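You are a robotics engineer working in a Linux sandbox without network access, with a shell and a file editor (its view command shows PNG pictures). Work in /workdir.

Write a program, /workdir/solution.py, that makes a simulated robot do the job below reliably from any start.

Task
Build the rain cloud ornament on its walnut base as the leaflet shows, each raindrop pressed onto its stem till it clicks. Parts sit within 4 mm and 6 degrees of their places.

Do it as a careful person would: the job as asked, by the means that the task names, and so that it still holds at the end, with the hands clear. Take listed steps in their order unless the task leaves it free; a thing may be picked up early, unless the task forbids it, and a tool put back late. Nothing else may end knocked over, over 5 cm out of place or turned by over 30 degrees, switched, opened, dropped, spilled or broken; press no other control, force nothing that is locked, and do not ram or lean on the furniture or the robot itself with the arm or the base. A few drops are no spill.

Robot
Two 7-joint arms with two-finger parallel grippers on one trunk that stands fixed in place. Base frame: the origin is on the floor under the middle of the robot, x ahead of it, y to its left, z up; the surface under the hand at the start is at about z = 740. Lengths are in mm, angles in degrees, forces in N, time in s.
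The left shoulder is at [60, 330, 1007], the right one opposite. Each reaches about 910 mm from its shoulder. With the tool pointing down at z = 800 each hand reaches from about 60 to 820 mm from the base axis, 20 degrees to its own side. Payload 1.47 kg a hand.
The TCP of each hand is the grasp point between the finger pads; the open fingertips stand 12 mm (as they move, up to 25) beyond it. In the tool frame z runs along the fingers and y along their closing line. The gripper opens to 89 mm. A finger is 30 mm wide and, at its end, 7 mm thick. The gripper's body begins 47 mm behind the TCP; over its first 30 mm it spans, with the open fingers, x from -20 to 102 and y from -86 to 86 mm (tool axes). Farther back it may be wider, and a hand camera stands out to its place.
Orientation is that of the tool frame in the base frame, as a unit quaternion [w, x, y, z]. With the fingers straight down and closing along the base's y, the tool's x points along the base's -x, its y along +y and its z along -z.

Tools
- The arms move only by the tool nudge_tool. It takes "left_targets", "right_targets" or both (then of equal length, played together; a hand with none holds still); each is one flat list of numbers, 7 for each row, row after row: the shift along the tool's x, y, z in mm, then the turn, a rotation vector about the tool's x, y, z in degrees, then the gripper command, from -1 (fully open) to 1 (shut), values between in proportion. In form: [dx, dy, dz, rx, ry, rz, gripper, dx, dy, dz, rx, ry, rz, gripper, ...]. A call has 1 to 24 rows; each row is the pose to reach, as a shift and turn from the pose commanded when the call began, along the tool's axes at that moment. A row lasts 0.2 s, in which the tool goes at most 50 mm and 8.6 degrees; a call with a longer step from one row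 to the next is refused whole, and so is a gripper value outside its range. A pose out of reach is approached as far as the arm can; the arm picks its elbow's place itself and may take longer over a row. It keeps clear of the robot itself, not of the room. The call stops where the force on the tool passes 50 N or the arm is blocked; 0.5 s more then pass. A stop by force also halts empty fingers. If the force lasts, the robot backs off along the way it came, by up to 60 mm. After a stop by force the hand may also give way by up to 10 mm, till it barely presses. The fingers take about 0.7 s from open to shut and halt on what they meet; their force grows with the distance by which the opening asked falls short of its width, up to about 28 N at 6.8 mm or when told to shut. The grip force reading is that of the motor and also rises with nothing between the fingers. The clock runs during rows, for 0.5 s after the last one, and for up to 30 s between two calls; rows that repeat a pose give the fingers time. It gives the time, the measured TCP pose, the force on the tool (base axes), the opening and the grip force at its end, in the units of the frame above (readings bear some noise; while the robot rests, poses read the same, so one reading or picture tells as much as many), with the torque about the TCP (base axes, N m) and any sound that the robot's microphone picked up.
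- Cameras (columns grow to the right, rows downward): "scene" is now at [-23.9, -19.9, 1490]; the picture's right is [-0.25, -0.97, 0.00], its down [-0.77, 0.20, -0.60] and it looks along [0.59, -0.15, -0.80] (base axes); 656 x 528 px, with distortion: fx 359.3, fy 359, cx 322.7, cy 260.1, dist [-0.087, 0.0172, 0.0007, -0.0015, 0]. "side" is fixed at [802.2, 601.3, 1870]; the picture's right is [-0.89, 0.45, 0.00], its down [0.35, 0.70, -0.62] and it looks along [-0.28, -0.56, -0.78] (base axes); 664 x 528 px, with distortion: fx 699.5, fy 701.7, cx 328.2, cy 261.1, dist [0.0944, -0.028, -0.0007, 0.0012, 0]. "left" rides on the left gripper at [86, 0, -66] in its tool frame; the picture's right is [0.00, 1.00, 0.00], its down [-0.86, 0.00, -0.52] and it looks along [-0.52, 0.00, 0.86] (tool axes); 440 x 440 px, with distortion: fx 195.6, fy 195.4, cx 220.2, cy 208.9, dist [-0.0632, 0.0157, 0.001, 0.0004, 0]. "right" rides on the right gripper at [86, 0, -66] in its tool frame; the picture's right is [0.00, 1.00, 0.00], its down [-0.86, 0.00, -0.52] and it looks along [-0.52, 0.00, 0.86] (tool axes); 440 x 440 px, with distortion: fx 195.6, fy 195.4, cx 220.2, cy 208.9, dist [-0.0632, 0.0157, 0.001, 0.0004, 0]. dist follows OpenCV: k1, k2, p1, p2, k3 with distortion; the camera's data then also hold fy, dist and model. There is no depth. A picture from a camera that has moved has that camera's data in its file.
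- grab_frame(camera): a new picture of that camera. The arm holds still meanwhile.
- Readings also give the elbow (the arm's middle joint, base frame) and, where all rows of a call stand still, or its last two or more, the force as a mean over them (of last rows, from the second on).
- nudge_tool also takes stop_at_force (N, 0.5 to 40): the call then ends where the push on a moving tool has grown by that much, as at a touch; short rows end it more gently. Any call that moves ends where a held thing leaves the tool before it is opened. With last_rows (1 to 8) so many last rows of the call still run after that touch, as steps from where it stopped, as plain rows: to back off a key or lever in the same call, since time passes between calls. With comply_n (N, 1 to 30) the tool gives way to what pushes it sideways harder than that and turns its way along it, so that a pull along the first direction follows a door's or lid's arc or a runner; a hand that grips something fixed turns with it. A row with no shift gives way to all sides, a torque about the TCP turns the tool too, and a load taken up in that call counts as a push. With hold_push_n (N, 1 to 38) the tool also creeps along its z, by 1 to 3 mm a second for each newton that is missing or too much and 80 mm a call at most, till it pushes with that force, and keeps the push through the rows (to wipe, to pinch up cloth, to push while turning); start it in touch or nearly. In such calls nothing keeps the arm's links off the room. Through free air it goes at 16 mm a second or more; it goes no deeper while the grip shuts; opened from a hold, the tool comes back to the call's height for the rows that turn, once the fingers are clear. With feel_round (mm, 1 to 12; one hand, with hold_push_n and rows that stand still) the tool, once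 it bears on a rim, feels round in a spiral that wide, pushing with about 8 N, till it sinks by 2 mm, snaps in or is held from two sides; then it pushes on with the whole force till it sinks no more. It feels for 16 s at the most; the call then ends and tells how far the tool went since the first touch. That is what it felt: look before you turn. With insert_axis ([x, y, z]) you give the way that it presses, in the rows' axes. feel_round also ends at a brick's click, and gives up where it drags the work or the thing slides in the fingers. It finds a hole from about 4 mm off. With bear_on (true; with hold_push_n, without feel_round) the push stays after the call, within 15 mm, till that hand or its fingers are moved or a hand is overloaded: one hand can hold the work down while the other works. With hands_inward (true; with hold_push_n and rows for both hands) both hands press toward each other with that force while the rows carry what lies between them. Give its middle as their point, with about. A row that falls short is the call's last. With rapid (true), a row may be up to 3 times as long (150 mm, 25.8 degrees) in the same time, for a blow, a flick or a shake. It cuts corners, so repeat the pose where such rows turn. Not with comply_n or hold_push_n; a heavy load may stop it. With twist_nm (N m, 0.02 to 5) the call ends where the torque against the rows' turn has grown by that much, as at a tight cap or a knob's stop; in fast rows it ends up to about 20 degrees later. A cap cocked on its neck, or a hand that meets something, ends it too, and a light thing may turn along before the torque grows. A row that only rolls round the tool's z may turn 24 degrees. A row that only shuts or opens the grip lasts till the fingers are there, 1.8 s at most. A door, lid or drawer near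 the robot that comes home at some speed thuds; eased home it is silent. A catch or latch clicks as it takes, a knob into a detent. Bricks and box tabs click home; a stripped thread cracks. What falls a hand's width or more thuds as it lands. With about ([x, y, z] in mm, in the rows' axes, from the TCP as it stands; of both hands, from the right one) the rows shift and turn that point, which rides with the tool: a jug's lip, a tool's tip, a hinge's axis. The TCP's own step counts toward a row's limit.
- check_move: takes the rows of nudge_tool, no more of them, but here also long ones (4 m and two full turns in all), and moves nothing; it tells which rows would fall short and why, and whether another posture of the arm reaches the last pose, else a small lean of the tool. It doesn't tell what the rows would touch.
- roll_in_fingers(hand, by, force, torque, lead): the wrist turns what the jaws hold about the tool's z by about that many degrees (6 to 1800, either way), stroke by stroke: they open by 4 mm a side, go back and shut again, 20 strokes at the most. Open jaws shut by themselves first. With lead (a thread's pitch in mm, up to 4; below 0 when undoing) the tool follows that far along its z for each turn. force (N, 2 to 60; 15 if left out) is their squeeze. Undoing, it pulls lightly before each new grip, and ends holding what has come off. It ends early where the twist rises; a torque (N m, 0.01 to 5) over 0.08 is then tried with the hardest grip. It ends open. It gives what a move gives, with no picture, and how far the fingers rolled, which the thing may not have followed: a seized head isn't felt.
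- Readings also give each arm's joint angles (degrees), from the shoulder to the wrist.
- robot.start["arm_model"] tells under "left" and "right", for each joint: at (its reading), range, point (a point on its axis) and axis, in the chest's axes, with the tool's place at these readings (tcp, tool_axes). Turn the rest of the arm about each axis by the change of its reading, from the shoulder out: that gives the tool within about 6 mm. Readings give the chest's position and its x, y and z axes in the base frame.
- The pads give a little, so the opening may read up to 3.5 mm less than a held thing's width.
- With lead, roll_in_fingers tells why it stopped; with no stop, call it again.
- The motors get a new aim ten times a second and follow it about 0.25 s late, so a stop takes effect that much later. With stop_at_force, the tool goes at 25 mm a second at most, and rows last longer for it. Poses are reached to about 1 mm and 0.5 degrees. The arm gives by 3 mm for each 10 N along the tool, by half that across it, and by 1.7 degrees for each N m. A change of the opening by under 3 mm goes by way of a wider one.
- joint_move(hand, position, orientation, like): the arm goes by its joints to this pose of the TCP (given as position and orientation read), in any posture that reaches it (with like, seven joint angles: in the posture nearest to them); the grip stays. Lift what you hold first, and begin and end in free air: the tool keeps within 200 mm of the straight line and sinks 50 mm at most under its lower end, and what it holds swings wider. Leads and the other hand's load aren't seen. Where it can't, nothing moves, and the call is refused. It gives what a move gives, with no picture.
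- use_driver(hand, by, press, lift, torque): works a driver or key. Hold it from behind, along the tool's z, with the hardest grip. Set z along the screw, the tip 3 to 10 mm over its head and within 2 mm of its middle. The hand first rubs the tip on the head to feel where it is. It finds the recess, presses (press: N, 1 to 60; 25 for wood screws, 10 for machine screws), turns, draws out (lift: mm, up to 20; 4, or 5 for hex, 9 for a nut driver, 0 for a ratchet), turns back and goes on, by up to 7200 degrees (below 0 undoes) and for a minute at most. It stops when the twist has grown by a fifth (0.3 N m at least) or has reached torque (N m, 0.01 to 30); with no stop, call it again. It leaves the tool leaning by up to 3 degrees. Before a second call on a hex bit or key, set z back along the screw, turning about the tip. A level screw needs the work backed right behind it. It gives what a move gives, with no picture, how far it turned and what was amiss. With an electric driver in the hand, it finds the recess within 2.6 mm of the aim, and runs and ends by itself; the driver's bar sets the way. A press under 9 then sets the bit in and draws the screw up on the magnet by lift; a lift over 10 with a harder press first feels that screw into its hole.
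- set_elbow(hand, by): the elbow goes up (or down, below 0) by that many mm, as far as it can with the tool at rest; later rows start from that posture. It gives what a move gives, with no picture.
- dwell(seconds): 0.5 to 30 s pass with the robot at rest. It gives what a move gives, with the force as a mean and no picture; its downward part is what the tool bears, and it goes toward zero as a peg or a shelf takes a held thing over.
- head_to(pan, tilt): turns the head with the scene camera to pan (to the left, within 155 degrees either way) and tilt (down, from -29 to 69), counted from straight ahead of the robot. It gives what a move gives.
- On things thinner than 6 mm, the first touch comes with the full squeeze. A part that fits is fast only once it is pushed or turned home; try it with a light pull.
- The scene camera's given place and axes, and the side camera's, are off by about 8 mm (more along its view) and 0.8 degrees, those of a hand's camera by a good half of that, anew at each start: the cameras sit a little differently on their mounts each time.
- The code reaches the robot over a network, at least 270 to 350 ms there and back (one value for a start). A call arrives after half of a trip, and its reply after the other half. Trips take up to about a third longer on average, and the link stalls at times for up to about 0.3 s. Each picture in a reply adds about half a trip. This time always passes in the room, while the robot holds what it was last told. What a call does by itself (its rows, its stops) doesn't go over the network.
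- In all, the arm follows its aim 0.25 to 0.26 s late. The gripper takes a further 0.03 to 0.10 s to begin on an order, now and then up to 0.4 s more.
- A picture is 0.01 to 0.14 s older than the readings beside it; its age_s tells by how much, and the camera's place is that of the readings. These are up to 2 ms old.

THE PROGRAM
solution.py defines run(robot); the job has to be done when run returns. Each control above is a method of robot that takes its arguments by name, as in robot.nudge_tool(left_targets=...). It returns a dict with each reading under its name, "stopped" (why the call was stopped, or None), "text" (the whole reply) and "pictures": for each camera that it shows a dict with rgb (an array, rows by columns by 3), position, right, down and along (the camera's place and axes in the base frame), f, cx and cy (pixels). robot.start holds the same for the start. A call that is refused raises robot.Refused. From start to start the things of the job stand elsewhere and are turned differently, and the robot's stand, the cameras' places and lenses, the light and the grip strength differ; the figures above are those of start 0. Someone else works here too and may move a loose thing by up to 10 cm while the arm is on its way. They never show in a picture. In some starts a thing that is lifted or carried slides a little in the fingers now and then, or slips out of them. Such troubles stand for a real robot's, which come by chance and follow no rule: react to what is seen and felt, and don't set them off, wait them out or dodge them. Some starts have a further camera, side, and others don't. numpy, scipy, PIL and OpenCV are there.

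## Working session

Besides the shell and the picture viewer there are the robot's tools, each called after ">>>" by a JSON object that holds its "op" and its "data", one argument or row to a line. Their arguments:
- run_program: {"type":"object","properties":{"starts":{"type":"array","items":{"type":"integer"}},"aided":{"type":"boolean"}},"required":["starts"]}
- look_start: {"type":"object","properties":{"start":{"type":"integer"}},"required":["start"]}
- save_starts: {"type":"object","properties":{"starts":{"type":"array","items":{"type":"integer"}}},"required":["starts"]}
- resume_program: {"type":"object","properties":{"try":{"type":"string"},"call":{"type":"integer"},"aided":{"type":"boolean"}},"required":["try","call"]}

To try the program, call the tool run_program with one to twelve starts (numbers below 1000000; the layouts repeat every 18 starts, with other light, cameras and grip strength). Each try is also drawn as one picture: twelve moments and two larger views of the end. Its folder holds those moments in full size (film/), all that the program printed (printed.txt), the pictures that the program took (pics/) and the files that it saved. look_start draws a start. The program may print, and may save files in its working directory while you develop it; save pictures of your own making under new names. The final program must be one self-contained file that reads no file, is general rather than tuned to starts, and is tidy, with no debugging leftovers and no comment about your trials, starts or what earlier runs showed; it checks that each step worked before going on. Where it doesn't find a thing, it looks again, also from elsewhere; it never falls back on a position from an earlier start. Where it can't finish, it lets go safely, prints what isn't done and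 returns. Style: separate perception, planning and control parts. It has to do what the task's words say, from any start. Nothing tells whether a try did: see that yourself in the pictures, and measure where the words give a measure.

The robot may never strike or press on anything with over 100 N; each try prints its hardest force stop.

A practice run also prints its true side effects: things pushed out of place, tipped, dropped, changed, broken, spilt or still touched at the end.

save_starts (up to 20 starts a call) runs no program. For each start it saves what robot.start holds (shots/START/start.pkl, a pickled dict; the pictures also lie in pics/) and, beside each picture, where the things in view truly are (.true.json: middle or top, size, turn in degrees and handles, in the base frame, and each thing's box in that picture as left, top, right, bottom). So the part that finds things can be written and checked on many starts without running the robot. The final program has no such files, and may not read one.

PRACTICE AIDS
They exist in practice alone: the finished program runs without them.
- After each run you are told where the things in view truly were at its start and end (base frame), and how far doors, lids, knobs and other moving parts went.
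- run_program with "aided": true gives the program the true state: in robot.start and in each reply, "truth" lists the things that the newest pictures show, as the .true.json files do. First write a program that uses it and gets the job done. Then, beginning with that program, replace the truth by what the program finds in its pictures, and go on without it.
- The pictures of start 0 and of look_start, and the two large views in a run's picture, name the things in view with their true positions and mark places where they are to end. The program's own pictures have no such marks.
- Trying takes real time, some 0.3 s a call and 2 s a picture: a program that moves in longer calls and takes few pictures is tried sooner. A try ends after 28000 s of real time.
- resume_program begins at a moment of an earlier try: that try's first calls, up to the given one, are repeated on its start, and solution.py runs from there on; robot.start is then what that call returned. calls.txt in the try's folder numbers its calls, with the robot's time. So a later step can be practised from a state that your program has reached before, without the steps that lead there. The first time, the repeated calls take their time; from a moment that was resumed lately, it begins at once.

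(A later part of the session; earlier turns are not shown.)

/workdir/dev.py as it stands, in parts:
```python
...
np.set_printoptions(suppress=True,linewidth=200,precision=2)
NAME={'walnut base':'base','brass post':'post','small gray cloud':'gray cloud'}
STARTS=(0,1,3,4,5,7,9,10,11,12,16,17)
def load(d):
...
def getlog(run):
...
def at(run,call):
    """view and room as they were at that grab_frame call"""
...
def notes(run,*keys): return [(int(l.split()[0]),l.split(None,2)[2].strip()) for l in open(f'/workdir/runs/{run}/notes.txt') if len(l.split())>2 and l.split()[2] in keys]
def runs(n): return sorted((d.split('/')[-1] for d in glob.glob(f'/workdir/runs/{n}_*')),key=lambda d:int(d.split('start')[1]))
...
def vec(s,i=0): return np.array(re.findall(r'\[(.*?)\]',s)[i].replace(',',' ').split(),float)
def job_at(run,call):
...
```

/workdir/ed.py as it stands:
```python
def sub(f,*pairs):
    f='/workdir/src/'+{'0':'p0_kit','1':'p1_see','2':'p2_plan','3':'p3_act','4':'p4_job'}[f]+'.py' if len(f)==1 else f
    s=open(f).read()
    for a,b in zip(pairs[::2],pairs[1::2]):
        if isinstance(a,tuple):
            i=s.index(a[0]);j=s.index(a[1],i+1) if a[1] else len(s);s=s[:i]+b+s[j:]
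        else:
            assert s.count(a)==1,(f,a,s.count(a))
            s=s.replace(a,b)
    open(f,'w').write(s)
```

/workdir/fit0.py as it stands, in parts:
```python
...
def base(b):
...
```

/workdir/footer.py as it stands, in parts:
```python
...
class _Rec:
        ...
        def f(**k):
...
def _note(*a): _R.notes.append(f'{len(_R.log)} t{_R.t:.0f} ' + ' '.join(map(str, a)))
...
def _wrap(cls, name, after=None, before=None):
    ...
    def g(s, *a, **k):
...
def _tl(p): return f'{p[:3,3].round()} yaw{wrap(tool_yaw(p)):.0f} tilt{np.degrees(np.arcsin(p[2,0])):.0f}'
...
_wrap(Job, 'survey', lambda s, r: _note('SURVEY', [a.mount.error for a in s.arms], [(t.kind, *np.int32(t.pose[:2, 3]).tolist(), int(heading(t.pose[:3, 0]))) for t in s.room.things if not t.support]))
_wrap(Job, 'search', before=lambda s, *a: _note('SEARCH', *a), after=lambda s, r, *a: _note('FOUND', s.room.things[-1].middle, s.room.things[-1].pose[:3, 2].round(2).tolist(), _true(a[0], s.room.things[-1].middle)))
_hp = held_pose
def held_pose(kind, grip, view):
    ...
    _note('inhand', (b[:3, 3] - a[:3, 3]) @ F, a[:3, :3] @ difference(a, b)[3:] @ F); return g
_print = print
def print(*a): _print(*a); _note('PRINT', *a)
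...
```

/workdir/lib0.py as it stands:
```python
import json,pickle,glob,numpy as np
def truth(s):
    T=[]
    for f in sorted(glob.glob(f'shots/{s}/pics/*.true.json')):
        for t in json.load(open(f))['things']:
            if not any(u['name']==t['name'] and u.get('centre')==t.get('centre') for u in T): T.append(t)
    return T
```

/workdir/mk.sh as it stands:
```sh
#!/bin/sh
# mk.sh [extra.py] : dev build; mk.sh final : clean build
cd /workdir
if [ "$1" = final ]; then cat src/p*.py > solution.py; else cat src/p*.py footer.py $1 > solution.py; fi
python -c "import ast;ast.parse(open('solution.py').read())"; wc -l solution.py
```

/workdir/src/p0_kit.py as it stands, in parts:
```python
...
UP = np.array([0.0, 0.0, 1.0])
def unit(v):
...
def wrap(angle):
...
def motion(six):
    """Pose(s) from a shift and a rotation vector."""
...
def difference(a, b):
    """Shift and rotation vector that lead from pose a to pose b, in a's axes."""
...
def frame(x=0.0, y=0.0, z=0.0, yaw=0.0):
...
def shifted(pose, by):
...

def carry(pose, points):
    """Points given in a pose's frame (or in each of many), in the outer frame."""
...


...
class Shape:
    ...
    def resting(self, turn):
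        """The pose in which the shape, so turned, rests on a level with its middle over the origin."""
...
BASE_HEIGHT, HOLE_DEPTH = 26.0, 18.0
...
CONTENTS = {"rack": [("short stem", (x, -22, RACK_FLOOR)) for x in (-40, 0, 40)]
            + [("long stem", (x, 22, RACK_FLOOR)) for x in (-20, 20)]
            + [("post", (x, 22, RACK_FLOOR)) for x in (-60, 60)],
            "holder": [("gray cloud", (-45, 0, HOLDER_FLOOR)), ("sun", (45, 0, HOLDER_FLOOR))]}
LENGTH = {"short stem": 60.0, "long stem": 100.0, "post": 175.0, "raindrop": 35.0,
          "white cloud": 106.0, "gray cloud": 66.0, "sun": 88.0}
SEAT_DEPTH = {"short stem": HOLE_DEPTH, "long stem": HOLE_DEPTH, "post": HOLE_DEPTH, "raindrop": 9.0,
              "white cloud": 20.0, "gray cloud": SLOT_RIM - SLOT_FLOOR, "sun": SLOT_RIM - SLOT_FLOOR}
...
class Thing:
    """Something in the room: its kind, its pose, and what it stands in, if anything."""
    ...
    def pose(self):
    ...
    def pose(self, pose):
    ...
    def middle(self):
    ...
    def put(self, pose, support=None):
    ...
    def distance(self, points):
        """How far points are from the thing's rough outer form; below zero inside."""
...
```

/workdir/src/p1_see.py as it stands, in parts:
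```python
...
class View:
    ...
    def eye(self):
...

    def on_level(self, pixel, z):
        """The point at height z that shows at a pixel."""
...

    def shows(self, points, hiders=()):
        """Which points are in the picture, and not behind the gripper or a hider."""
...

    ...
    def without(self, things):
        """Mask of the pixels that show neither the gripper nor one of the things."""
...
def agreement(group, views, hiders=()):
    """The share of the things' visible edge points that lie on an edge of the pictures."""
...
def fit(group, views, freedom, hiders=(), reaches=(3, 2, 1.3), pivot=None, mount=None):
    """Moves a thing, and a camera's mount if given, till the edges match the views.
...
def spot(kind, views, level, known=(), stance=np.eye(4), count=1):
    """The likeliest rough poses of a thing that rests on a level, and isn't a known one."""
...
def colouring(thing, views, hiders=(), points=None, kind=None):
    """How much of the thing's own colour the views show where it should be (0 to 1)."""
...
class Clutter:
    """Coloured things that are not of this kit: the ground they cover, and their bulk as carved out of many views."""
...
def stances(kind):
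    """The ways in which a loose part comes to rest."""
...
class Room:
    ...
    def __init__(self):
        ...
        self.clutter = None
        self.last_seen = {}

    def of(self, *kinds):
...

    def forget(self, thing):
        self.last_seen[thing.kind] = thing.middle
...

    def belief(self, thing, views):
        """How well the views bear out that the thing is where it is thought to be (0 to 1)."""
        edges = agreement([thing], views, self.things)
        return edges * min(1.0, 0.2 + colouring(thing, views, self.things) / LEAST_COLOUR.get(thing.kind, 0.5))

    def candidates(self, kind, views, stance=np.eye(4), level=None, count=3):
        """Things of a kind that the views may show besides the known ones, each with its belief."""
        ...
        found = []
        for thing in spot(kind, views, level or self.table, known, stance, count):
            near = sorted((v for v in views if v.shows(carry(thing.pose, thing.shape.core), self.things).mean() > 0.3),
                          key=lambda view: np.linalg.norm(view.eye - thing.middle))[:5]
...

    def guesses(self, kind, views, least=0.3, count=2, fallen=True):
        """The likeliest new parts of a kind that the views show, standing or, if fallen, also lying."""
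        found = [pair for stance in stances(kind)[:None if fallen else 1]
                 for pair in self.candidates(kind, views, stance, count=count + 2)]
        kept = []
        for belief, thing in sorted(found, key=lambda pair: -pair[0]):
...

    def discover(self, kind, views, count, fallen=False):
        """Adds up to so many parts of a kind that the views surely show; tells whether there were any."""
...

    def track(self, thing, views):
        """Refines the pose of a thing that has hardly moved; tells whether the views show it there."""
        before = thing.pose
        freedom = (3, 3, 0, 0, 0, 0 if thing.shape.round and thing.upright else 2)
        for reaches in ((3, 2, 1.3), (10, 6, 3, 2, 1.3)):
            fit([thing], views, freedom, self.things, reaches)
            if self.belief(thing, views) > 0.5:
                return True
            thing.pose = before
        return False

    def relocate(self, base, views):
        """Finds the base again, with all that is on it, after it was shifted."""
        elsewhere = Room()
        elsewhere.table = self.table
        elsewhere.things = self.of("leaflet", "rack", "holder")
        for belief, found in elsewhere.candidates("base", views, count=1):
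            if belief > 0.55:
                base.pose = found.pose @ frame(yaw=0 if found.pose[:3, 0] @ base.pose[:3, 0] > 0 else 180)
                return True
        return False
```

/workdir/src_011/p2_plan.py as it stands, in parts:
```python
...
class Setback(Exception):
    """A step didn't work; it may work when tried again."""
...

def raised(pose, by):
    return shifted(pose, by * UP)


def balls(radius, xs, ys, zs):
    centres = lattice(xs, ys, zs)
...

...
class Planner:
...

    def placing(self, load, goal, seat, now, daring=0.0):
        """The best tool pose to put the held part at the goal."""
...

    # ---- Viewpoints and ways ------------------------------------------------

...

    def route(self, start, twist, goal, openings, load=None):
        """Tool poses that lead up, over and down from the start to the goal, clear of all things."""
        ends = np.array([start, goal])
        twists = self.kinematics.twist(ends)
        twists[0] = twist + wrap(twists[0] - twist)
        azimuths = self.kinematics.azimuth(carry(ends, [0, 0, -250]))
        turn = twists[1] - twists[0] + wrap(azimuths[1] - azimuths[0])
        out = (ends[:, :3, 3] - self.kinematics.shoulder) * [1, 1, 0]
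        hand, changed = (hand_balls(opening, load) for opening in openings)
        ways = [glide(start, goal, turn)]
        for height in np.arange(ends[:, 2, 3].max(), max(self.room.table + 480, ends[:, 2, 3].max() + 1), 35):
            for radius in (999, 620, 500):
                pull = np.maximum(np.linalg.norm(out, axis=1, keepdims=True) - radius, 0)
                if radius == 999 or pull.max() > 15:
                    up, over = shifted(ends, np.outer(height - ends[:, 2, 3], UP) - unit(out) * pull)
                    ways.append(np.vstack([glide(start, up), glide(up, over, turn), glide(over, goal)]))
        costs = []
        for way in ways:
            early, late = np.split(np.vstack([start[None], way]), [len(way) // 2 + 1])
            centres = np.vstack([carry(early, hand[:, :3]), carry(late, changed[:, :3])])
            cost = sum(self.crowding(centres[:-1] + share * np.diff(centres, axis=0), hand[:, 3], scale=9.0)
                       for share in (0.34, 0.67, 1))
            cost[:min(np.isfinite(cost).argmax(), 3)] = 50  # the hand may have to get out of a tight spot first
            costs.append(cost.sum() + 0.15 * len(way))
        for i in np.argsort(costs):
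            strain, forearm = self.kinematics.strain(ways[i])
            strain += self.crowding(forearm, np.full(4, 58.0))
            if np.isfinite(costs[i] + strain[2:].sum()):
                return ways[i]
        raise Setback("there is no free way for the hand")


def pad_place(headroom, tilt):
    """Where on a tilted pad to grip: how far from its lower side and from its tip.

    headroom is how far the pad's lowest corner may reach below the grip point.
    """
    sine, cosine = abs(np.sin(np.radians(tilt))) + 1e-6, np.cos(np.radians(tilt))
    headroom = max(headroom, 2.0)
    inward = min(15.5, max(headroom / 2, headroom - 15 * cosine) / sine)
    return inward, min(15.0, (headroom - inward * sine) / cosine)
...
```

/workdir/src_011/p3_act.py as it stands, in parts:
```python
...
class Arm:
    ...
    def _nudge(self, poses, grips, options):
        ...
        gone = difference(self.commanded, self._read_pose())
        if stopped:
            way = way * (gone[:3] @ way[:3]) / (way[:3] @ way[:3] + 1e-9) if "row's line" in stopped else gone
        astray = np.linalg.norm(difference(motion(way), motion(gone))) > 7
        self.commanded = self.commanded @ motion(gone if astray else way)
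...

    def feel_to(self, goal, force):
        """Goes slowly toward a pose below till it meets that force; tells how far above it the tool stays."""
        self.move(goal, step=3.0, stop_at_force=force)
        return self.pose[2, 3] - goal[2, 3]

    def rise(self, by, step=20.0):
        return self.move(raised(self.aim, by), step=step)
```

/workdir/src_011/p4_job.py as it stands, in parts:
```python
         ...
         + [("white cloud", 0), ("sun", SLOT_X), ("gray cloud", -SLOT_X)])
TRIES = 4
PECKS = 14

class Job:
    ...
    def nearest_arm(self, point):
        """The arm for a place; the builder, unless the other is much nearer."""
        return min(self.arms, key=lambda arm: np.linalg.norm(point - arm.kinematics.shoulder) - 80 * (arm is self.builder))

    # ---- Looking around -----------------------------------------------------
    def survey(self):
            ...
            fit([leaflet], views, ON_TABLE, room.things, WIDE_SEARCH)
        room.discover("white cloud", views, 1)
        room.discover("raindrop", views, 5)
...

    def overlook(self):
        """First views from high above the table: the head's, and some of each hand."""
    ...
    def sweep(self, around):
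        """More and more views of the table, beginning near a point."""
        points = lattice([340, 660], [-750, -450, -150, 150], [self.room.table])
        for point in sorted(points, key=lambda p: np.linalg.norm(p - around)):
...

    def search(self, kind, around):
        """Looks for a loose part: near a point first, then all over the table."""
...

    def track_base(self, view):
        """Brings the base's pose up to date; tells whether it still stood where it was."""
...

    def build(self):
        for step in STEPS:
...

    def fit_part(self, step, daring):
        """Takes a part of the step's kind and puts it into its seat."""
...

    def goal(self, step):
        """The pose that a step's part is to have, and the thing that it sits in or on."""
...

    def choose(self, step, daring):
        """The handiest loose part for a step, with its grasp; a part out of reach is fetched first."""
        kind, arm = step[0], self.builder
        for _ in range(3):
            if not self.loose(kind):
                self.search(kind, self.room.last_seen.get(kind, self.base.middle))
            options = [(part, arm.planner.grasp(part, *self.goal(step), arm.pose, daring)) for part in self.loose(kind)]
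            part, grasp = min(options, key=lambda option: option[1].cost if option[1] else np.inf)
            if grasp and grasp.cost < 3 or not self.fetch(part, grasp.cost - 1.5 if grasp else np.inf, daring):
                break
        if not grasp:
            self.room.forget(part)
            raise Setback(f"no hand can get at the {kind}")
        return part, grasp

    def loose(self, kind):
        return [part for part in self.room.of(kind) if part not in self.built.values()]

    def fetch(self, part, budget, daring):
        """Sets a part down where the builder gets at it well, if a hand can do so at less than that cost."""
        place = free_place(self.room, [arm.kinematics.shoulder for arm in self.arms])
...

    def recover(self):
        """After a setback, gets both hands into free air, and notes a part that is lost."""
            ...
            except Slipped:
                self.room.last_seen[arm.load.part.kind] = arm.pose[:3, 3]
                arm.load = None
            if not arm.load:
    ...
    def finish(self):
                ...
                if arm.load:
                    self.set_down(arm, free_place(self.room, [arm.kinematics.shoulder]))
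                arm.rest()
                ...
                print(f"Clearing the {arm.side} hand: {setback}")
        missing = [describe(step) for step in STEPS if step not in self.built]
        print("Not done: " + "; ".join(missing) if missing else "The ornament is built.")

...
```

```bash
cd /workdir && cat > e2.py <<'E'
from ed import sub
sub('1',('    def on_level','    def shows'),'')
sub('2',('    def route','def pad_place'),'''    def route(self, start, twist, goal, openings, load=None):
        """Tool poses that lead from the start to the goal, clear of all things."""
        way = self.arch(start, twist, goal, openings, load)
        if way is not None:
            return way
        out, back = (self.way_out(end, opening, load) for end, opening in zip((start, goal), openings))
        way = self.arch(out[-1], twist, back[-1], openings, load)
        if way is None:
            raise Setback("there is no free way for the hand")
        return np.vstack([out[1:], way, back[-2::-1]])

    def arch(self, start, twist, goal, openings, load):
        """The best way that leads straight, or up, over and down, from the start to the goal; or None."""
        ends = np.array([start, goal])
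        twists = self.kinematics.twist(ends)
        twists[0] = twist + wrap(twists[0] - twist)
        azimuths = self.kinematics.azimuth(carry(ends, [0, 0, -250]))
        turn = twists[1] - twists[0] + wrap(azimuths[1] - azimuths[0])
        out = (ends[:, :3, 3] - self.kinematics.shoulder) * [1, 1, 0]
        hand, changed = (hand_balls(opening, load) for opening in openings)
        low, high = sorted(ends[:, 2, 3])
        ways = [glide(start, goal, turn)]
        for height in np.r_[high - 70:low:-70, high:max(self.room.table + 480, high + 1):35]:
            for radius in (999, 620, 500):
                pull = np.maximum(np.linalg.norm(out, axis=1, keepdims=True) - radius, 0)
                if radius == 999 or pull.max() > 15:
                    up, over = shifted(ends, np.outer(np.maximum(height - ends[:, 2, 3], 0), UP) - unit(out) * pull)
                    ways.append(np.vstack([glide(start, up), glide(up, over, turn), glide(over, goal)]))
        costs = []
        for way in ways:
            early, late = np.split(np.vstack([start[None], way]), [len(way) // 2 + 1])
            centres = np.vstack([carry(early, hand[:, :3]), carry(late, changed[:, :3])])
            cost = sum(self.crowding(centres[:-1] + share * np.diff(centres, axis=0), hand[:, 3], scale=9.0)
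                       for share in (0.34, 0.67, 1))
            costs.append(leaving(cost).sum() + 0.15 * len(way))
        for i in np.argsort(costs)[:np.isfinite(costs).sum()]:
            strain, forearm = self.kinematics.strain(ways[i])
            if np.isfinite(strain + self.crowding(forearm, np.full(4, 58.0)))[2:].all():
                return ways[i]
        return None

    def way_out(self, pose, opening, load):
        """Poses that lead from a cramped one, round a bend, to the open air nearer the shoulder."""
        out = (pose[:3, 3] - self.kinematics.shoulder) * [1, 1, 0]
        haven = shifted(pose, 480 * unit(out) - out + max(self.room.table + 330 - pose[2, 3], 0) * UP)
        offsets = self.random.normal([0, 0, 30, 0, 0, 0], [60, 60, 40, 4, 8, 10], (60, 6))
        ways = [np.vstack([glide(pose, bend, step=15.0), glide(bend, haven, step=25.0)])
                for bend in shifted(pose @ motion(offsets * [0, 0, 0, 1, 1, 1]), offsets[:, :3] - 50 * unit(out))]
        costs = np.split(self.station_cost(np.vstack(ways), opening, load=load), np.cumsum([*map(len, ways)])[:-1])
        costs = [leaving(cost).sum() for cost in costs]
        return np.vstack([pose[None], ways[np.argmin(costs)]]) if np.isfinite(min(costs)) else pose[None]


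def leaving(costs):
    """The costs along a way, allowing that the hand may first have to get out of a tight spot."""
    first = min(np.isfinite(costs).argmax(), 3)
    return np.r_[np.full(first, 50.0), costs[first:]]


''')
E
python e2.py; grep -n "PRINT\|TAKE" runs/011_start10/notes.txt | tail -9 | cut -c1-120;  grep -n "PRINT\|TAKE l" runs/011_start8/notes.txt | cut -c1-120
cat > t21.py <<'E'
from dev import *
for run in ('011_start10','011_start8'):
    for c,l in notes(run,'TAKE'):
        if l.split()[1]!='l': continue
        J=job_at(run,c) if 'J' not in dir() or J.run!=run else J;J.run=run;a=J.helper
        y,t=map(int,re.search(r'yaw(\S+) tilt(\S+)',l).groups());g=shifted(tool_pose(y,t),vec(l)+[0,0,61.5]);t0=time.time()
        A=a.planner.arch(a.rest_pose,a.kinematics.twist(a.rest_pose),g,(39,39),None)
        try: w=a.planner.route(a.rest_pose,a.kinematics.twist(a.rest_pose),g,(39,39));print(run,l,A is not None,len(w),time.time()-t0,len(a.planner.way_out(g,39,None)))
        except Setback as e: print(run,l,e,a.planner.station_cost(np.array([raised(g,-k) for k in(0,5,10)]),39))
E
python t21.py
```

```text
269:356 t559 PRINT raindrop at -36 mm: there is no free way for the hand
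270:356 t559 TAKE l raindrop [731.  89. 768.] yaw62 tilt-7 cost6.5
271:356 t559 PRINT raindrop at -36 mm: there is no free way for the hand
272:356 t559 TAKE l raindrop [731.  89. 768.] yaw62 tilt-7 cost6.5
273:356 t559 PRINT raindrop at -36 mm: there is no free way for the hand
274:356 t559 TAKE l raindrop [731.  89. 768.] yaw62 tilt-7 cost6.5
275:356 t559 PRINT raindrop at -36 mm: there is no free way for the hand
276:356 t559 PRINT Giving up: raindrop at -36 mm failed 4 times
277:356 t559 PRINT Not done: raindrop at -36 mm; raindrop at +36 mm; post at -110 mm; post at +110 mm; white cloud at +0
105:192 t370 TAKE l raindrop [677. 175. 767.] yaw-89 tilt-7 cost2.9
106:193 t377 PRINT raindrop at +36 mm: there is no free way for the hand
107:193 t377 TAKE l raindrop [677. 175. 767.] yaw-89 tilt-7 cost2.9
108:193 t377 PRINT raindrop at +36 mm: there is no free way for the hand
109:193 t377 TAKE l raindrop [677. 175. 767.] yaw-89 tilt-7 cost3.4
110:193 t377 PRINT raindrop at +36 mm: there is no free way for the hand
111:193 t377 TAKE l raindrop [680. 172. 769.] yaw-59 tilt-15 cost3.6
174:300 t604 PRINT The ornament is built.
011_start10 TAKE l raindrop [731.  89. 768.] yaw62 tilt-7 cost6.1 True 26 0.7569844722747803 19
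011_start10 TAKE l raindrop [731.  89. 768.] yaw62 tilt-7 cost6.5 True 26 0.8015048503875732 1
011_start10 TAKE l raindrop [731.  89. 768.] yaw62 tilt-7 cost6.5 True 26 0.8731677532196045 22
011_start10 TAKE l raindrop [731.  89. 768.] yaw62 tilt-7 cost6.5 True 26 0.840911865234375 1
011_start8 TAKE l raindrop [677. 175. 767.] yaw-89 tilt-7 cost2.9 True 29 0.8471879959106445 19
011_start8 TAKE l raindrop [677. 175. 767.] yaw-89 tilt-7 cost2.9 True 29 0.8250331878662109 19
011_start8 TAKE l raindrop [677. 175. 767.] yaw-89 tilt-7 cost3.4 True 29 0.8480885028839111 20
011_start8 TAKE l raindrop [680. 172. 769.] yaw-59 tilt-15 cost3.6 True 31 0.9037418365478516 20
```

```bash
cd /workdir && cat > t22.py <<'E'
from dev import *
out=[]
for run in runs('011'):
    st,L,P=getlog(run)
    for c,l in notes(run,'SEATED'):
        v,room=at(run,c);base=room.of('base')[0]
        kind,x=eval(re.search(r'\(.*?\)',l).group());x=np.sign(x)*60 if abs(x)==62 else x;k=STEPS.index((kind,x))
        G=[]
        for i,(kk,xx) in enumerate(STEPS):
            z={'raindrop':8+(60 if xx in(0,72,-72) else 100)-9,'white cloud':163,'sun':163+66,'gray cloud':163+66}.get(kk,8)
            G.append(Thing(kk,base.pose@frame(xx,0,z)))
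        room.things=[t for t in room.things if t.kind not in LENGTH or min(np.linalg.norm(t.pose[:3,3]-g.pose[:3,3]) for g in G)>5]+G[:k+1]
        for i in range(max(k-1,0),min(k+3,15)):
            t=G[i];others=[u for u in room.things if u is not t];vis=v.shows(carry(t.pose,t.shape.core),others).mean()
            if vis<.05: continue
            b=t.pose;fit([t],[v],(1.5,1.5,0,0,0,0 if t.shape.round else 1),room.things)
            out.append((t.kind,i<=k,i==k,vis,agreement([t],[v],room.things),colouring(t,[v],room.things),room.belief(t,[v]),np.linalg.norm(difference(b,t.pose)[:3]),run,c));t.pose=b
pickle.dump(out,open('/tmp/conf.pkl','wb'))
for k in LENGTH:
    for name,f in(('just',lambda o:o[2]),('prev',lambda o:o[1] and not o[2]),('abs ',lambda o:not o[1])):
        a=np.array([o[3:8] for o in out if o[0]==k and f(o)])
        if len(a): print(k,name,len(a),*[n+str(np.quantile(a[:,j],[0,.1,.5,.9,1])) for j,n in enumerate(('vis','agr','col','bel'))][0:])
E
python t22.py
```

```text
short stem just 36 vis[0.7 0.7 0.7 0.7 0.7] agr[0.56 0.73 0.85 0.9  0.94] col[0.02 0.06 0.11 0.13 0.18] bel[0.22 0.31 0.55 0.64 0.67]
short stem prev 25 vis[0.1  0.28 0.7  0.7  0.7 ] agr[0.42 0.52 0.8  0.96 1.  ] col[0.   0.   0.08 0.16 0.88] bel[0.1  0.17 0.37 0.64 0.79]
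short stem abs  33 vis[0.2 0.7 0.7 0.7 0.7] agr[0.09 0.09 0.15 0.25 0.4 ] col[0.   0.   0.   0.09 0.26] bel[0.02 0.02 0.03 0.08 0.34]
long stem just 24 vis[0.83 0.83 0.83 0.83 0.83] agr[0.65 0.76 0.87 0.94 0.98] col[0.   0.   0.01 0.09 0.34] bel[0.15 0.16 0.2  0.48 0.87]
long stem prev 23 vis[0.25 0.5  0.83 0.83 0.83] agr[0.38 0.52 0.88 0.98 1.  ] col[0.   0.   0.12 0.89 0.89] bel[0.17 0.19 0.48 0.87 0.98]
long stem abs  27 vis[0.42 0.55 0.83 0.83 0.83] agr[0.05 0.07 0.19 0.38 0.53] col[0.   0.   0.   0.12 0.22] bel[0.01 0.01 0.04 0.28 0.39]
post just 20 vis[0.92 0.92 0.92 0.92 0.92] agr[0.73 0.87 0.96 1.   1.  ] col[0.9 0.9 0.9 0.9 0.9] bel[0.73 0.87 0.96 1.   1.  ]
post prev 8 vis[0.42 0.42 0.42 0.68 0.92] agr[0.87 0.88 0.92 0.99 1.  ] col[0.8  0.8  0.81 0.85 0.88] bel[0.87 0.88 0.92 0.99 1.  ]
post abs  38 vis[0.17 0.39 0.67 0.92 0.92] agr[0.   0.01 0.16 0.35 0.44] col[0.   0.   0.   0.01 0.16] bel[0.   0.   0.03 0.09 0.14]
raindrop just 57 vis[0.5  0.88 0.88 0.94 0.94] agr[0.55 0.66 0.82 0.98 1.  ] col[0.81 0.85 0.89 0.9  0.9 ] bel[0.55 0.66 0.82 0.98 1.  ]
raindrop prev 33 vis[0.12 0.12 0.75 0.94 0.94] agr[0.49 0.69 0.97 1.   1.  ] col[0.2  0.56 0.9  0.9  0.9 ] bel[0.35 0.69 0.97 1.   1.  ]
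raindrop abs  96 vis[0.12 0.44 0.88 0.94 0.94] agr[0.   0.06 0.19 0.32 0.44] col[0.   0.   0.   0.45 0.71] bel[0.   0.01 0.04 0.25 0.31]
white cloud just 10 vis[0.93 0.97 0.97 0.98 0.98] agr[0.82 0.85 0.88 0.93 0.93] col[0.01 0.01 0.19 0.36 0.42] bel[0.22 0.22 0.87 0.93 0.93]
white cloud prev 10 vis[0.35 0.35 0.62 0.68 0.68] agr[0.84 0.85 0.91 0.95 0.96] col[0.17 0.26 0.68 0.75 0.77] bel[0.84 0.85 0.91 0.95 0.96]
white cloud abs  20 vis[0.28 0.33 0.96 0.98 0.98] agr[0.03 0.09 0.16 0.25 0.43] col[0.   0.   0.   0.03 0.22] bel[0.01 0.02 0.03 0.1  0.15]
gray cloud just 10 vis[0.87 0.87 0.87 0.87 0.87] agr[0.72 0.74 0.84 0.88 0.91] col[0.64 0.73 0.9  0.9  0.9 ] bel[0.72 0.74 0.84 0.88 0.91]
gray cloud abs  20 vis[0.52 0.55 0.85 0.87 0.87] agr[0.13 0.2  0.41 0.61 0.66] col[0.29 0.32 0.59 0.79 0.9 ] bel[0.13 0.2  0.41 0.61 0.66]
sun just 10 vis[0.88 0.88 0.88 0.88 0.88] agr[0.58 0.74 0.94 0.96 0.96] col[0.02 0.59 0.71 0.86 0.9 ] bel[0.14 0.7  0.94 0.96 0.96]
sun prev 10 vis[0.28 0.3  0.44 0.88 0.88] agr[0.37 0.7  0.84 0.97 0.98] col[0.73 0.74 0.78 0.84 0.87] bel[0.37 0.7  0.84 0.97 0.98]
sun abs  16 vis[0.12 0.17 0.86 0.88 0.88] agr[0.   0.01 0.27 0.45 0.48] col[0. 0. 0. 0. 0.] bel[0.   0.   0.05 0.09 0.1 ]
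```

```bash
cd /workdir && cat > e3.py <<'E'
from ed import sub
sub('1',"""        self.last_seen = {}
""","""        self.strays = []
""",('    def forget','    def belief'),'''    def lose(self, part, near):
        """Notes that a part has to be looked for, beginning near a point."""
        self.things = [thing for thing in self.things if thing is not part]
        self.strays.append((part.kind, near))

    def floor(self, point):
        """The height of the table, or of the block on it, under a point."""
        low = np.r_[point[:2], self.table + 10]
        return max([self.table] + [2 * t.middle[2] - self.table for t in self.of("base", *CONTENTS) if t.distance(low) < 0])

''',('    def track','    def relocate'),'''    def track(self, thing, views):
        """Refines the pose of a thing that has hardly moved; tells whether the views show it there."""
        before = thing.pose
        freedom = (3, 3, 0, 0, 0, 0 if thing.shape.round and thing.upright else 2)
        best, pose = 0.45, before
        for reaches in ((1.5, 1.3), (3, 2, 1.3), (10, 6, 3, 2, 1.3)):
            thing.pose = before
            fit([thing], views, freedom, self.things, reaches)
            belief = self.belief(thing, views)
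            if belief > best + 0.05:
                best, pose = belief, thing.pose
        thing.pose = pose
        return best > 0.5

    def verdict(self, part, view):
        """1 if the view shows the part in its place, -1 if it shows that place empty, else 0."""
        twin, others = Thing(part.kind, part.pose), [thing for thing in self.things if thing is not part]
        if view.shows(carry(part.pose, part.shape.core), others).mean() < 0.4:
            return 0
        fit([twin], [view], (1.5, 1.5, 1, 0, 0, 0 if part.shape.round else 1), others)
        share = agreement([twin], [view], others)
        return int(share > 0.6) - int(share < 0.45)

''')
sub('3','''        if stopped:
            way = way * (gone[:3] @ way[:3]) / (way[:3] @ way[:3] + 1e-9) if "row's line" in stopped else gone
''','''        if stopped and "row's line" in stopped:
            way = way * (gone[:3] @ way[:3]) / (way[:3] @ way[:3] + 1e-9)
        elif stopped or "hold_push_n" in options:
            way = gone
''',('    def feel_to','    def rise'),'''    def feel_to(self, goal, force):
        """Goes slowly toward a pose till it meets that force; tells whether it met it."""
        return not self.move(goal, step=3.0, stop_at_force=force)

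    def feel_round(self, width):
        """Bears down lightly and rubs in a spiral of that width, till the held part sinks into a hole."""
        self.follow([self.aim] * 4, hold_push_n=8, feel_round=width, insert_axis=(-self.aim[2, :3]).tolist())

    def above(self, pose):
        return self.pose[2, 3] - pose[2, 3]

''')
sub('4',"TRIES = 4\n","TRIES = 8\n",
"""        return min(self.arms, key=lambda arm: np.linalg.norm(point - arm.kinematics.shoulder) - 80 * (arm is self.builder))
""","""        helper, builder = (np.linalg.norm(point - arm.kinematics.shoulder) for arm in (self.helper, self.builder))
        return self.helper if helper < builder - 80 else self.builder
""",
("""        room.discover("white cloud", views, 1)""","    def overlook"),'''        for kind, count in LOOSE_PARTS.items():
            room.discover(kind, views, count)
            room.strays += [(kind, self.base.middle)] * (count - len(room.of(kind)))
        room.clutter = Clutter(views, room.things, room.table)
        if room.strays:
            self.find_strays()
            room.clutter = Clutter(views, room.things, room.table)

''',"[-750, -450, -150, 150]","[-750, -450, -150, 150, 450]",
('    def search','    def track_base'),'''    def find_strays(self):
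        while self.room.strays:
            self.search(*self.room.strays.pop())

    def search(self, kind, around):
        """Looks for a part: in a seat under a point, then near it, then all over the table; tells whether it showed."""
        for part in self.empty_seats(kind):
            if np.linalg.norm((part.middle - around)[:2]) < 10 and self.verdict(part, []) > 0:
                self.room.things.append(part)
                return True
        around = np.r_[around[:2], self.room.table]
        views = self.circle(self.use(self.nearest_arm(around)), around, (-50, 50), 340.0)
        for views in itertools.chain([views], self.sweep(around)):
            for guess in self.room.guesses(kind, views):
                arm = self.use(self.nearest_arm(guess.middle))
                close = self.circle(arm, guess.middle, (-80, 0, 80), 190.0 + LENGTH[kind] / 2)
                if self.room.discover(kind, close, 1, fallen=True):
                    return True
        return False

    def empty_seats(self, kind):
        """A part of that kind in each seat that it may have dropped into."""
        parts = [Thing(kind, fixture.pose @ frame(*place), fixture) for fixture in self.room.of(*CONTENTS)
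                 for name, place in CONTENTS[fixture.kind] if name == kind]
        parts += [Thing(kind, *self.goal(step)) for step in self.steps_left()[:1] if step[0] == kind]
        return [part for part in parts if all(other.distance(part.middle) > 0 for other in self.room.of(kind))]

    def verdict(self, part, views):
        """1 if the part is in its place, -1 if not, 0 if that doesn't show; more views are added as needed."""
        verdicts = [self.room.verdict(part, view) for view in views]
        for turn in (0, -70, 70):
            if 1 not in verdicts:
                more = self.circle(self.use(self.builder), part.middle, [turn], 200.0 + LENGTH[part.kind])
                verdicts += [self.room.verdict(part, view) for view in more]
                views += more
        return 1 if 1 in verdicts else -int(sum(verdicts) < -1)

''',('    def build','    def fit_part'),'''    def steps_left(self):
        return [step for step in STEPS if step not in self.built]

    def build(self):
        setbacks = collections.Counter()
        while self.steps_left():
            step = self.steps_left()[0]
            try:
                self.find_strays()
                self.fit_part(step, setbacks[step])
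                if not self.steps_left():
                    self.inspect()
            except (Setback, self.robot.Refused) as setback:
                print(f"{describe(step)}: {setback}")
                self.recover()
                setbacks[step] += 1
                if setbacks[step] == TRIES:
                    raise Setback(f"{describe(step)} failed {TRIES} times") from setback

''',('    def fit_part','    def goal'),'''    def fit_part(self, step, attempt):
        """Takes a part of the step's kind and puts it into its seat; later attempts vary the way."""
        daring = min(0.4 * attempt, 1.5)
        if self.builder.load and (attempt % 3 == 2 or self.builder.load.part.kind != step[0]):
            self.put_away(self.builder)
            self.inspect()
        if not self.builder.load:
            self.take(self.builder, *self.choose(step, daring))
        self.seat(self.builder, step, daring)

''',('    def choose','    def loose'),'''    def choose(self, step, daring):
        """The handiest loose part for a step, with its grasp; a part in an awkward place is fetched first."""
        kind, arm = step[0], self.builder
        if self.helper.load:
            self.put_away(self.helper)
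        if not self.loose(kind) and not self.search(kind, self.base.middle):
            raise Setback(f"no loose {kind} is to be seen")
        for may_fetch in (True, False):
            options = [(part, arm.planner.grasp(part, *self.goal(step), arm.pose, daring)) for part in self.loose(kind)]
            options.sort(key=lambda option: option[1].cost if option[1] else np.inf)
            part, grasp = options[0]
            budget = grasp.cost - 1 if grasp else np.inf
            if budget < 2 or not may_fetch or not any(self.fetch(part, step, budget, daring) for part, _ in options):
                break
        if not grasp:
            self.room.lose(part, part.middle)
            raise Setback(f"no hand can get at the {kind}")
        return part, grasp

''',('    def fetch','    def recover'),'''    def fetch(self, part, step, budget, daring):
        """Sets a part down where the builder gets at it well, if that can be done at less than some cost."""
        place = free_place(self.room, [arm.kinematics.shoulder for arm in self.arms])
        best = None
        for yaw in () if part.support else range(0, 360, 360 if part.shape.round and part.upright else 45):
            goal = place @ frame(yaw=yaw) @ part.shape.resting(part.pose)
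            then = self.builder.planner.grasp(Thing(part.kind, goal), *self.goal(step), self.builder.pose)
            for arm in self.arms if then and then.cost < budget else ():
                grasp = arm.planner.grasp(part, goal, None, arm.pose, daring)
                if grasp and grasp.cost + then.cost < budget:
                    budget, best = grasp.cost + then.cost, (arm, grasp, goal)
        if best:
            arm, grasp, goal = best
            self.take(arm, part, grasp)
            self.set_down(arm, arm.planner.placing(arm.load, [goal], None, arm.pose))
        return bool(best)

    def take(self, arm, part, grasp):
        """Looks at the part from just above it, grips it and lifts it clear."""
        self.use(arm).travel(raised(grasp.pick, grasp.rise + 10), grasp.opening)
        before, view = part.pose, arm.look()
        if not part.support and not self.room.track(part, [view]):
            self.room.lose(part, part.middle)
            raise Setback(f"the {part.kind} is no longer where it was")
        pick = part.pose @ np.linalg.inv(before) @ grasp.pick
        if not arm.move(raised(pick, 6), stop_at_force=5) or arm.feel_to(pick, 4) and arm.above(pick) > 3:
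            raise Setback(f"the fingers met something on the way to the {part.kind}")
        arm.shut()
        if abs(arm.opening - grasp.width) > 3:
            self.room.lose(part, part.middle)
            raise Setback(f"the fingers missed the {part.kind}")
        off = difference(arm.pose, pick) * [1, 0, 1, 0, 1, 0]
        arm.load = Load(part, motion(off) @ grasp.grip, grasp.width)
        self.room.things.remove(part)
        if not arm.rise(grasp.rise, step=10.0):
            raise Setback(f"the {part.kind} didn't come free")

    def set_down(self, arm, place):
        """Puts the held part on the table, with the tool at about that pose."""
        part, grip, width = arm.load
        self.use(arm).travel(raised(place, HOVER))
        arm.feel_to(raised(place, -8), 3)
        part.put(arm.pose @ grip)
        part.put(frame(*part.middle[:2], self.room.table) @ part.shape.resting(part.pose))
        arm.open(width + 14)
        self.room.things.append(part)
        arm.rise(50)

    def put_away(self, arm):
        """Sets the held part down on a free place, in any way in which it rests, from as low as the hand allows."""
        place = free_place(self.room, [arm.kinematics.shoulder])
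        goals = [place @ frame(z=z, yaw=yaw) @ stance for z in (0, 10, 25)
                 for stance in stances(arm.load.part.kind) for yaw in range(0, 360, 45)]
        goals.append(place @ arm.load.part.shape.resting(arm.pose @ arm.load.grip))
        self.set_down(arm, arm.planner.placing(arm.load, goals, None, arm.pose))

    def seat(self, arm, step, daring):
        """Brings the held part over its seat, pushes it home, lets go and checks that it sits."""
        part, grip, width = arm.load
        for _ in range(3):
            goal, support = self.goal(step)
            tool = np.linalg.inv(goal) @ arm.planner.placing(arm.load, [goal], support, arm.pose, daring)
            over = raised(goal @ tool, SEAT_DEPTH[part.kind] + HOVER)
            aside = 60 * np.sign(over[:3, 1] @ (arm.kinematics.shoulder - over[:3, 3])) * (part.kind == "white cloud")
            self.use(arm).travel(over @ frame(y=aside))
            view = arm.look()
            view.clear = view.without([Thing(part.kind, view.tool @ grip)])
            if support.kind == "white cloud" and self.room.track(support, [view]) or self.track_base(view):
                break
        goal, support = self.goal(step)
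        self.insert(arm, goal @ tool)
        arm.open(width + 9)
        part.put(goal, support)
        self.room.things.append(part)
        self.built[step] = part
        arm.rise(carry(goal, part.shape.corners)[:, 2].max() + 40 - arm.pose[2, 3])
        self.check([step], [arm.look()])

    def insert(self, arm, place):
        """Lowers the held part again and again around its seat till it sinks in, and pushes it home."""
        kind, foot = arm.load.part.kind, arm.load.grip[:3, 3]
        axes = frame(yaw=tool_yaw(place))[:3, :2]
        search, rim = SeatSearch(), SEAT_DEPTH[kind]
        arm.sounds = ""
        arm.move(raised(place, rim + HOVER))
        for peck in range(PECKS):
            home = shifted(place, axes @ search.best())
            arm.move(raised(home, rim + 3), stop_at_force=5)
            if not arm.feel_to(raised(home, -6), 3):
                raise Setback(f"there is nothing under the {kind}")
            offset = (carry(arm.pose, foot) - carry(place, foot)) @ axes
            rim = max(rim, arm.above(place))  # a part that has slid down in the fingers touches earlier
            if kind in STEMS and arm.above(place) > rim - 6:
                arm.feel_round(min(3 + peck, 6))
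            elif "snap" not in arm.sounds and (1.5 if kind != "raindrop" else -9) < arm.above(place) < rim - 2:
                arm.feel_to(raised(home, -8), 12)
            if arm.above(place) < rim - 6 or "snap" in arm.sounds:
                break
            search.missed(offset)
        else:
            raise Setback(f"the {kind} didn't go in")
        if kind == "raindrop" and "snap" not in arm.sounds:
            raise Setback("the raindrop didn't click")

    def check(self, steps, views):
        """Makes sure that the steps' parts sit in their places; those that don't count as not built."""
        missing = [step for step in steps if self.verdict(self.built[step], views) < 0]
        for step in missing:
            part = self.built.pop(step)
            self.room.lose(part, part.middle)
        if missing:
            raise Setback("not in its place: " + "; ".join(map(describe, missing)))

    def inspect(self):
        """Looks over all that is built."""
        self.check(list(self.built), self.circle(self.use(self.builder), self.base.middle + 130 * UP, (-40, 40), 360.0))

''',"""                    self.set_down(arm, free_place(self.room, [arm.kinematics.shoulder]))""","""                    self.put_away(arm)""",
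"""                self.room.last_seen[arm.load.part.kind] = arm.pose[:3, 3]
""","""                self.room.lose(arm.load.part, (arm.pose @ arm.load.grip)[:3, 3])
""","""        missing = [describe(step) for step in STEPS if step not in self.built]
""","""        missing = [describe(step) for step in self.steps_left()]
""")
sub('0','LENGTH = {"short','''LOOSE_PARTS = {"white cloud": 1, "raindrop": 5}
STEMS = ("short stem", "long stem")
LENGTH = {"short''')
sub('2',('    def placing(','    # ---- Viewpoints'),'''    def placing(self, load, goals, seat, now, daring=0.0):
        """The best tool pose to put the held part at one of the goals; earlier ones are preferred."""
        options = [self.placings(load.part, load.grip[None], load.width, goal, seat) for goal in goals]
        places, cost = map(np.concatenate, zip(*options))
        cost = cost + abs(self.kinematics.twist(places) - self.kinematics.twist(now)) / 1000
        cost = cost + daring * self.random.random(cost.shape) + 0.1 * np.arange(len(goals))[:, None]
        if not np.isfinite(cost.min()):
            raise Setback(f"the {load.part.kind} can't be brought to its place as it is held")
        return places.reshape(-1, 4, 4)[cost.argmin()]

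''')
sub('footer.py',("_hp = held_pose","_print = print"),"""_wrap(Arm, 'feel_round', lambda s, r, w: _note('ROUND', w, s.reading.get('the right tool went since the first touch'), s.read('contact_force')))
_wrap(Room, 'verdict', lambda s, r, part, v: r < 1 and _note('verdict', part.kind, r))
_wrap(Job, 'set_down', before=lambda s, arm, p: _note('SETDOWN', arm.side, _tl(p)))
_wrap(Job, 'insert', before=lambda s, arm, p: _note('INSERT', _tl(p)))
""","after=lambda s, r, *a: _note('FOUND', s.room","after=lambda s, r, *a: _note('FOUND', r, s.room")
E
python e3.py && ./mk.sh && time python mock.py 3 1 7 8 && grep -c . /tmp/notes.txt && grep "PRINT\|SEARCH\|FOUND\|SETDOWN\|verdict" /tmp/notes.txt | cut -c1-150
```

```text
1856 solution.py
short stem at -72 mm: the short stem slipped out of the fingers
short stem at +72 mm: the short stem is no longer where it was
short stem at +72 mm: the short stem is no longer where it was
short stem at +72 mm: the short stem is no longer where it was
short stem at +72 mm: the short stem is no longer where it was
short stem at +72 mm: the short stem is no longer where it was
short stem at +72 mm: the short stem is no longer where it was
short stem at +72 mm: the short stem is no longer where it was
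short stem at +72 mm: the short stem is no longer where it was
Giving up: short stem at +72 mm failed 8 times
Not done: short stem at +72 mm; long stem at -36 mm; long stem at +36 mm; raindrop at +0 mm; raindrop at -72 mm; raindrop at +72 mm; raindrop at -36 mm; raindrop at +36 mm; post at -110 mm; post at +110 mm; white cloud at +0 mm; sun at +60 mm; gray cloud at -60 mm
t 304.69999999999544 cpu 31
60
43 t86 PRINT short stem at -72 mm: the short stem slipped out of the fingers
46 t90 SEARCH short stem [ 563.4 -122.5  890.5]
56 t106 FOUND True [ 361.1 -111.   744.5] [0.45, 0.89, 0.0] None
86 t154 PRINT short stem at +72 mm: the short stem is no longer where it was
89 t158 SEARCH short stem [ 361.1 -111.   744.5]
99 t172 FOUND True [ 361.  -111.   744.5] [0.45, 0.89, 0.0] None
101 t174 PRINT short stem at +72 mm: the short stem is no longer where it was
104 t178 SEARCH short stem [ 361.  -111.   744.5]
114 t192 FOUND True [ 361.  -111.   744.5] [0.45, 0.89, 0.0] None
116 t195 PRINT short stem at +72 mm: the short stem is no longer where it was
119 t199 SEARCH short stem [ 361.  -111.   744.5]
129 t213 FOUND True [ 361.  -111.   744.5] [0.45, 0.89, 0.0] None
131 t215 PRINT short stem at +72 mm: the short stem is no longer where it was
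134 t219 SEARCH short stem [ 361.  -111.   744.5]
144 t233 FOUND True [ 361.  -111.   744.5] [0.45, 0.89, 0.0] None
146 t235 PRINT short stem at +72 mm: the short stem is no longer where it was
149 t239 SEARCH short stem [ 361.  -111.   744.5]
159 t253 FOUND True [ 361.  -111.   744.5] [0.45, 0.89, 0.0] None
161 t256 PRINT short stem at +72 mm: the short stem is no longer where it was
164 t260 SEARCH short stem [ 361.  -111.   744.5]
174 t273 FOUND True [ 361.  -111.   744.5] [0.45, 0.89, 0.0] None
176 t276 PRINT short stem at +72 mm: the short stem is no longer where it was
179 t280 SEARCH short stem [ 361.  -111.   744.5]
189 t294 FOUND True [ 361.  -111.   744.5] [0.45, 0.9, 0.0] None
191 t296 PRINT short stem at +72 mm: the short stem is no longer where it was
194 t300 PRINT Giving up: short stem at +72 mm failed 8 times
195 t305 PRINT Not done: short stem at +72 mm; long stem at -36 mm; long stem at +36 mm; raindrop at +0 mm; raindrop at -72 mm; raindrop at +72 mm; ra
real	0m29.997s
user	0m30.431s
sys	0m0.232s
```

```bash
cd /workdir && cat > e4.py <<'E'
from ed import sub
sub('1','''    def belief(self, thing, views):
        """How well the views bear out that the thing is where it is thought to be (0 to 1)."""
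''','''    def belief(self, thing, views, trust=0.2):
        """How well the views bear out the thing's pose (0 to 1); trust is what edges count without the colour."""
''',"min(1.0, 0.2 + colouring","min(1.0, trust + colouring","            belief = self.belief(thing, views)\n","            belief = self.belief(thing, views, trust=0.7)\n",
"        return max([self.table] + [2 * t.middle[2] - self.table for t in self.of(\"base\", *CONTENTS) if t.distance(low) < 0])\n",
"""        blocks = [thing for thing in self.of("base", *CONTENTS) if thing.distance(low) < 0]
        return self.table + (blocks[0].shape.corners[:, 2].max() if blocks else 0)
""",
"stance=np.eye(4), level=None, count=3):","stance=np.eye(4), height=0.0, count=3):",
"""        for thing in spot(kind, views, level or self.table, known, stance, count):
""","""        for thing in spot(kind, views, self.table + height, known, stance, count):
            if height:
                thing.pose = raised(thing.pose, self.floor(thing.middle) - self.table - height)
                if self.floor(thing.middle) == self.table:
                    continue
""","""        found = [pair for stance in stances(kind)[:None if fallen else 1]
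                 for pair in self.candidates(kind, views, stance, count=count + 2)]
""","""        rests = itertools.product(stances(kind), (0, BASE_HEIGHT)) if fallen else [(np.eye(4), 0)]
        found = [pair for stance, height in rests for pair in self.candidates(kind, views, stance, height, count + 2)]
""")
sub('2',('def raised','def balls'),'')
sub('0','def carry(','''def raised(pose, by):
    return shifted(pose, by * UP)


def carry(''')
E
python e4.py; cat > drop.py <<'E'
# forced slips
_seed = None
_orig_getattr = _Rec.__getattr__
_ARM = {}
def _ga(s, n):
    f = _orig_getattr(s, n)
    if n != 'nudge_tool': return f
    def g(**k):
        key = next(a for a in k if a.endswith('_targets')); arm = _ARM.get(key.split('_')[0]); rows = np.reshape(k[key], (-1, 7)).copy()
        if arm and arm.load and getattr(arm, '_doom', None) and len(k) == 1 and len(rows) >= 5:
            arm._doom -= 1
            if arm._doom == 0:
                i = _RNG.integers(0, len(rows) - 1); rows = rows[:i + 3]; rows[i:, 6] = 1 - 2 * (arm.load.width + 14) / 89
                f(**{key: rows.ravel().tolist()}); f(**{key: [0, 0, 0, 0, 0, 0, rows[-1, 6]]}); r = dict(f(**{key: [0, 0, 0, 0, 0, 0, 1]})); r['stopped'] = 'forced: left the tool'
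                _note('FORCED', arm.load.part.kind); return r
        return f(**k)
    return g
_Rec.__getattr__ = _ga
def _tk(s, arm, part, g):
    _ARM[arm.side] = arm; step = s.steps_left()[0]; arm._doom = 0
    if step in _TODO: _TODO.remove(step); arm._doom = 1 if _RNG.random() < 0.2 else 2
_wrap(Job, 'take', before=_tk)
def _run(robot):
    global _RNG, _TODO, STEPS, TRIES
    seed = int(abs(robot.start['left_position'][0] * 10 + robot.start['right_position'][1] * 1000)); _RNG = np.random.default_rng(seed)
    mode = MODES[seed % len(MODES)]; _note('MODE', mode); TRIES = 5
    ALL = list(STEPS)
    if mode == 'stems': ALL = ALL[:5] + ALL[10:12]; _TODO = list(ALL)
    if mode == 'drops': ALL = ALL[:10]; _TODO = ALL[5:]
    if mode == 'tops': ALL = ALL[10:]; _TODO = ALL[:1] + ALL[3:]
    if mode == 'cloud': ALL = ALL[10:13]; _TODO = ALL[2:]
    job = Job(robot); job.survey()
    for step in ALL:
        STEPS = list(job.built) + [step]; insp = job.inspect
        if step != ALL[-1]: job.inspect = lambda: None
        try: job.build()
        except (Setback, KeyError) as e: print('GAVE UP', step, e); job.room.strays.clear()
        job.inspect = insp
    STEPS = ALL; job.finish()
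MODES = ['stems', 'drops', 'tops']
E
./mk.sh drop.py; python - <<'E'
import pickle
for s in range(18):
    S=pickle.load(open(f'/workdir/shots/{s}/start.pkl','rb'));print(s,int(abs(S['left_position'][0]*10+S['right_position'][1]*1000))%3,end=' | ')
E
(python mock.py 3 | cut -c1-150) & python mock.py 4 | cut -c1-150; wait
```

```text
1901 solution.py
0 1 | 1 2 | 2 2 | 3 2 | 4 2 | 5 1 | 6 0 | 7 2 | 8 0 | 9 2 | 10 2 | 11 1 | 12 0 | 13 0 | 14 2 | 15 2 | 16 1 | 17 2 | post at -110 mm: the post slipped out of the fingers
post at +110 mm: no loose post is to be seen
post at +110 mm: no loose post is to be seen
post at +110 mm: no loose post is to be seen
post at +110 mm: no loose post is to be seen
post at +110 mm: no loose post is to be seen
GAVE UP ('post', 110) post at +110 mm failed 5 times
sun at +60 mm: the sun slipped out of the fingers
sun at +60 mm: no loose sun is to be seen
sun at +60 mm: no loose sun is to be seen
sun at +60 mm: no loose sun is to be seen
sun at +60 mm: no loose sun is to be seen
GAVE UP ('sun', 60.0) sun at +60 mm failed 5 times
gray cloud at -60 mm: the gray cloud slipped out of the fingers
gray cloud at -60 mm: not in its place: gray cloud at -60 mm
gray cloud at -60 mm: no loose gray cloud is to be seen
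gray cloud at -60 mm: no loose gray cloud is to be seen
gray cloud at -60 mm: no loose gray cloud is to be seen
GAVE UP ('gray cloud', -60.0) gray cloud at -60 mm failed 5 times
Not done: post at +110 mm; sun at +60 mm; gray cloud at -60 mm
t 1823.200000000181 cpu 210
post at -110 mm: the post slipped out of the fingers
post at +110 mm: no loose post is to be seen
post at +110 mm: no loose post is to be seen
post at +110 mm: no loose post is to be seen
post at +110 mm: no loose post is to be seen
post at +110 mm: no loose post is to be seen
GAVE UP ('post', 110) post at +110 mm failed 5 times
sun at +60 mm: the sun slipped out of the fingers
sun at +60 mm: no loose sun is to be seen
sun at +60 mm: no loose sun is to be seen
sun at +60 mm: no loose sun is to be seen
sun at +60 mm: no loose sun is to be seen
GAVE UP ('sun', 60.0) sun at +60 mm failed 5 times
gray cloud at -60 mm: the gray cloud slipped out of the fingers
gray cloud at -60 mm: no loose gray cloud is to be seen
gray cloud at -60 mm: no loose gray cloud is to be seen
gray cloud at -60 mm: no loose gray cloud is to be seen
gray cloud at -60 mm: no loose gray cloud is to be seen
GAVE UP ('gray cloud', -60.0) gray cloud at -60 mm failed 5 times
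Not done: post at +110 mm; sun at +60 mm; gray cloud at -60 mm
t 1702.20000000016 cpu 216
```

```bash
cd /workdir && ./mk.sh drop.py && ls runs | tail -3
```

```text
1901 solution.py
011_start6
011_start8
011_start9
```

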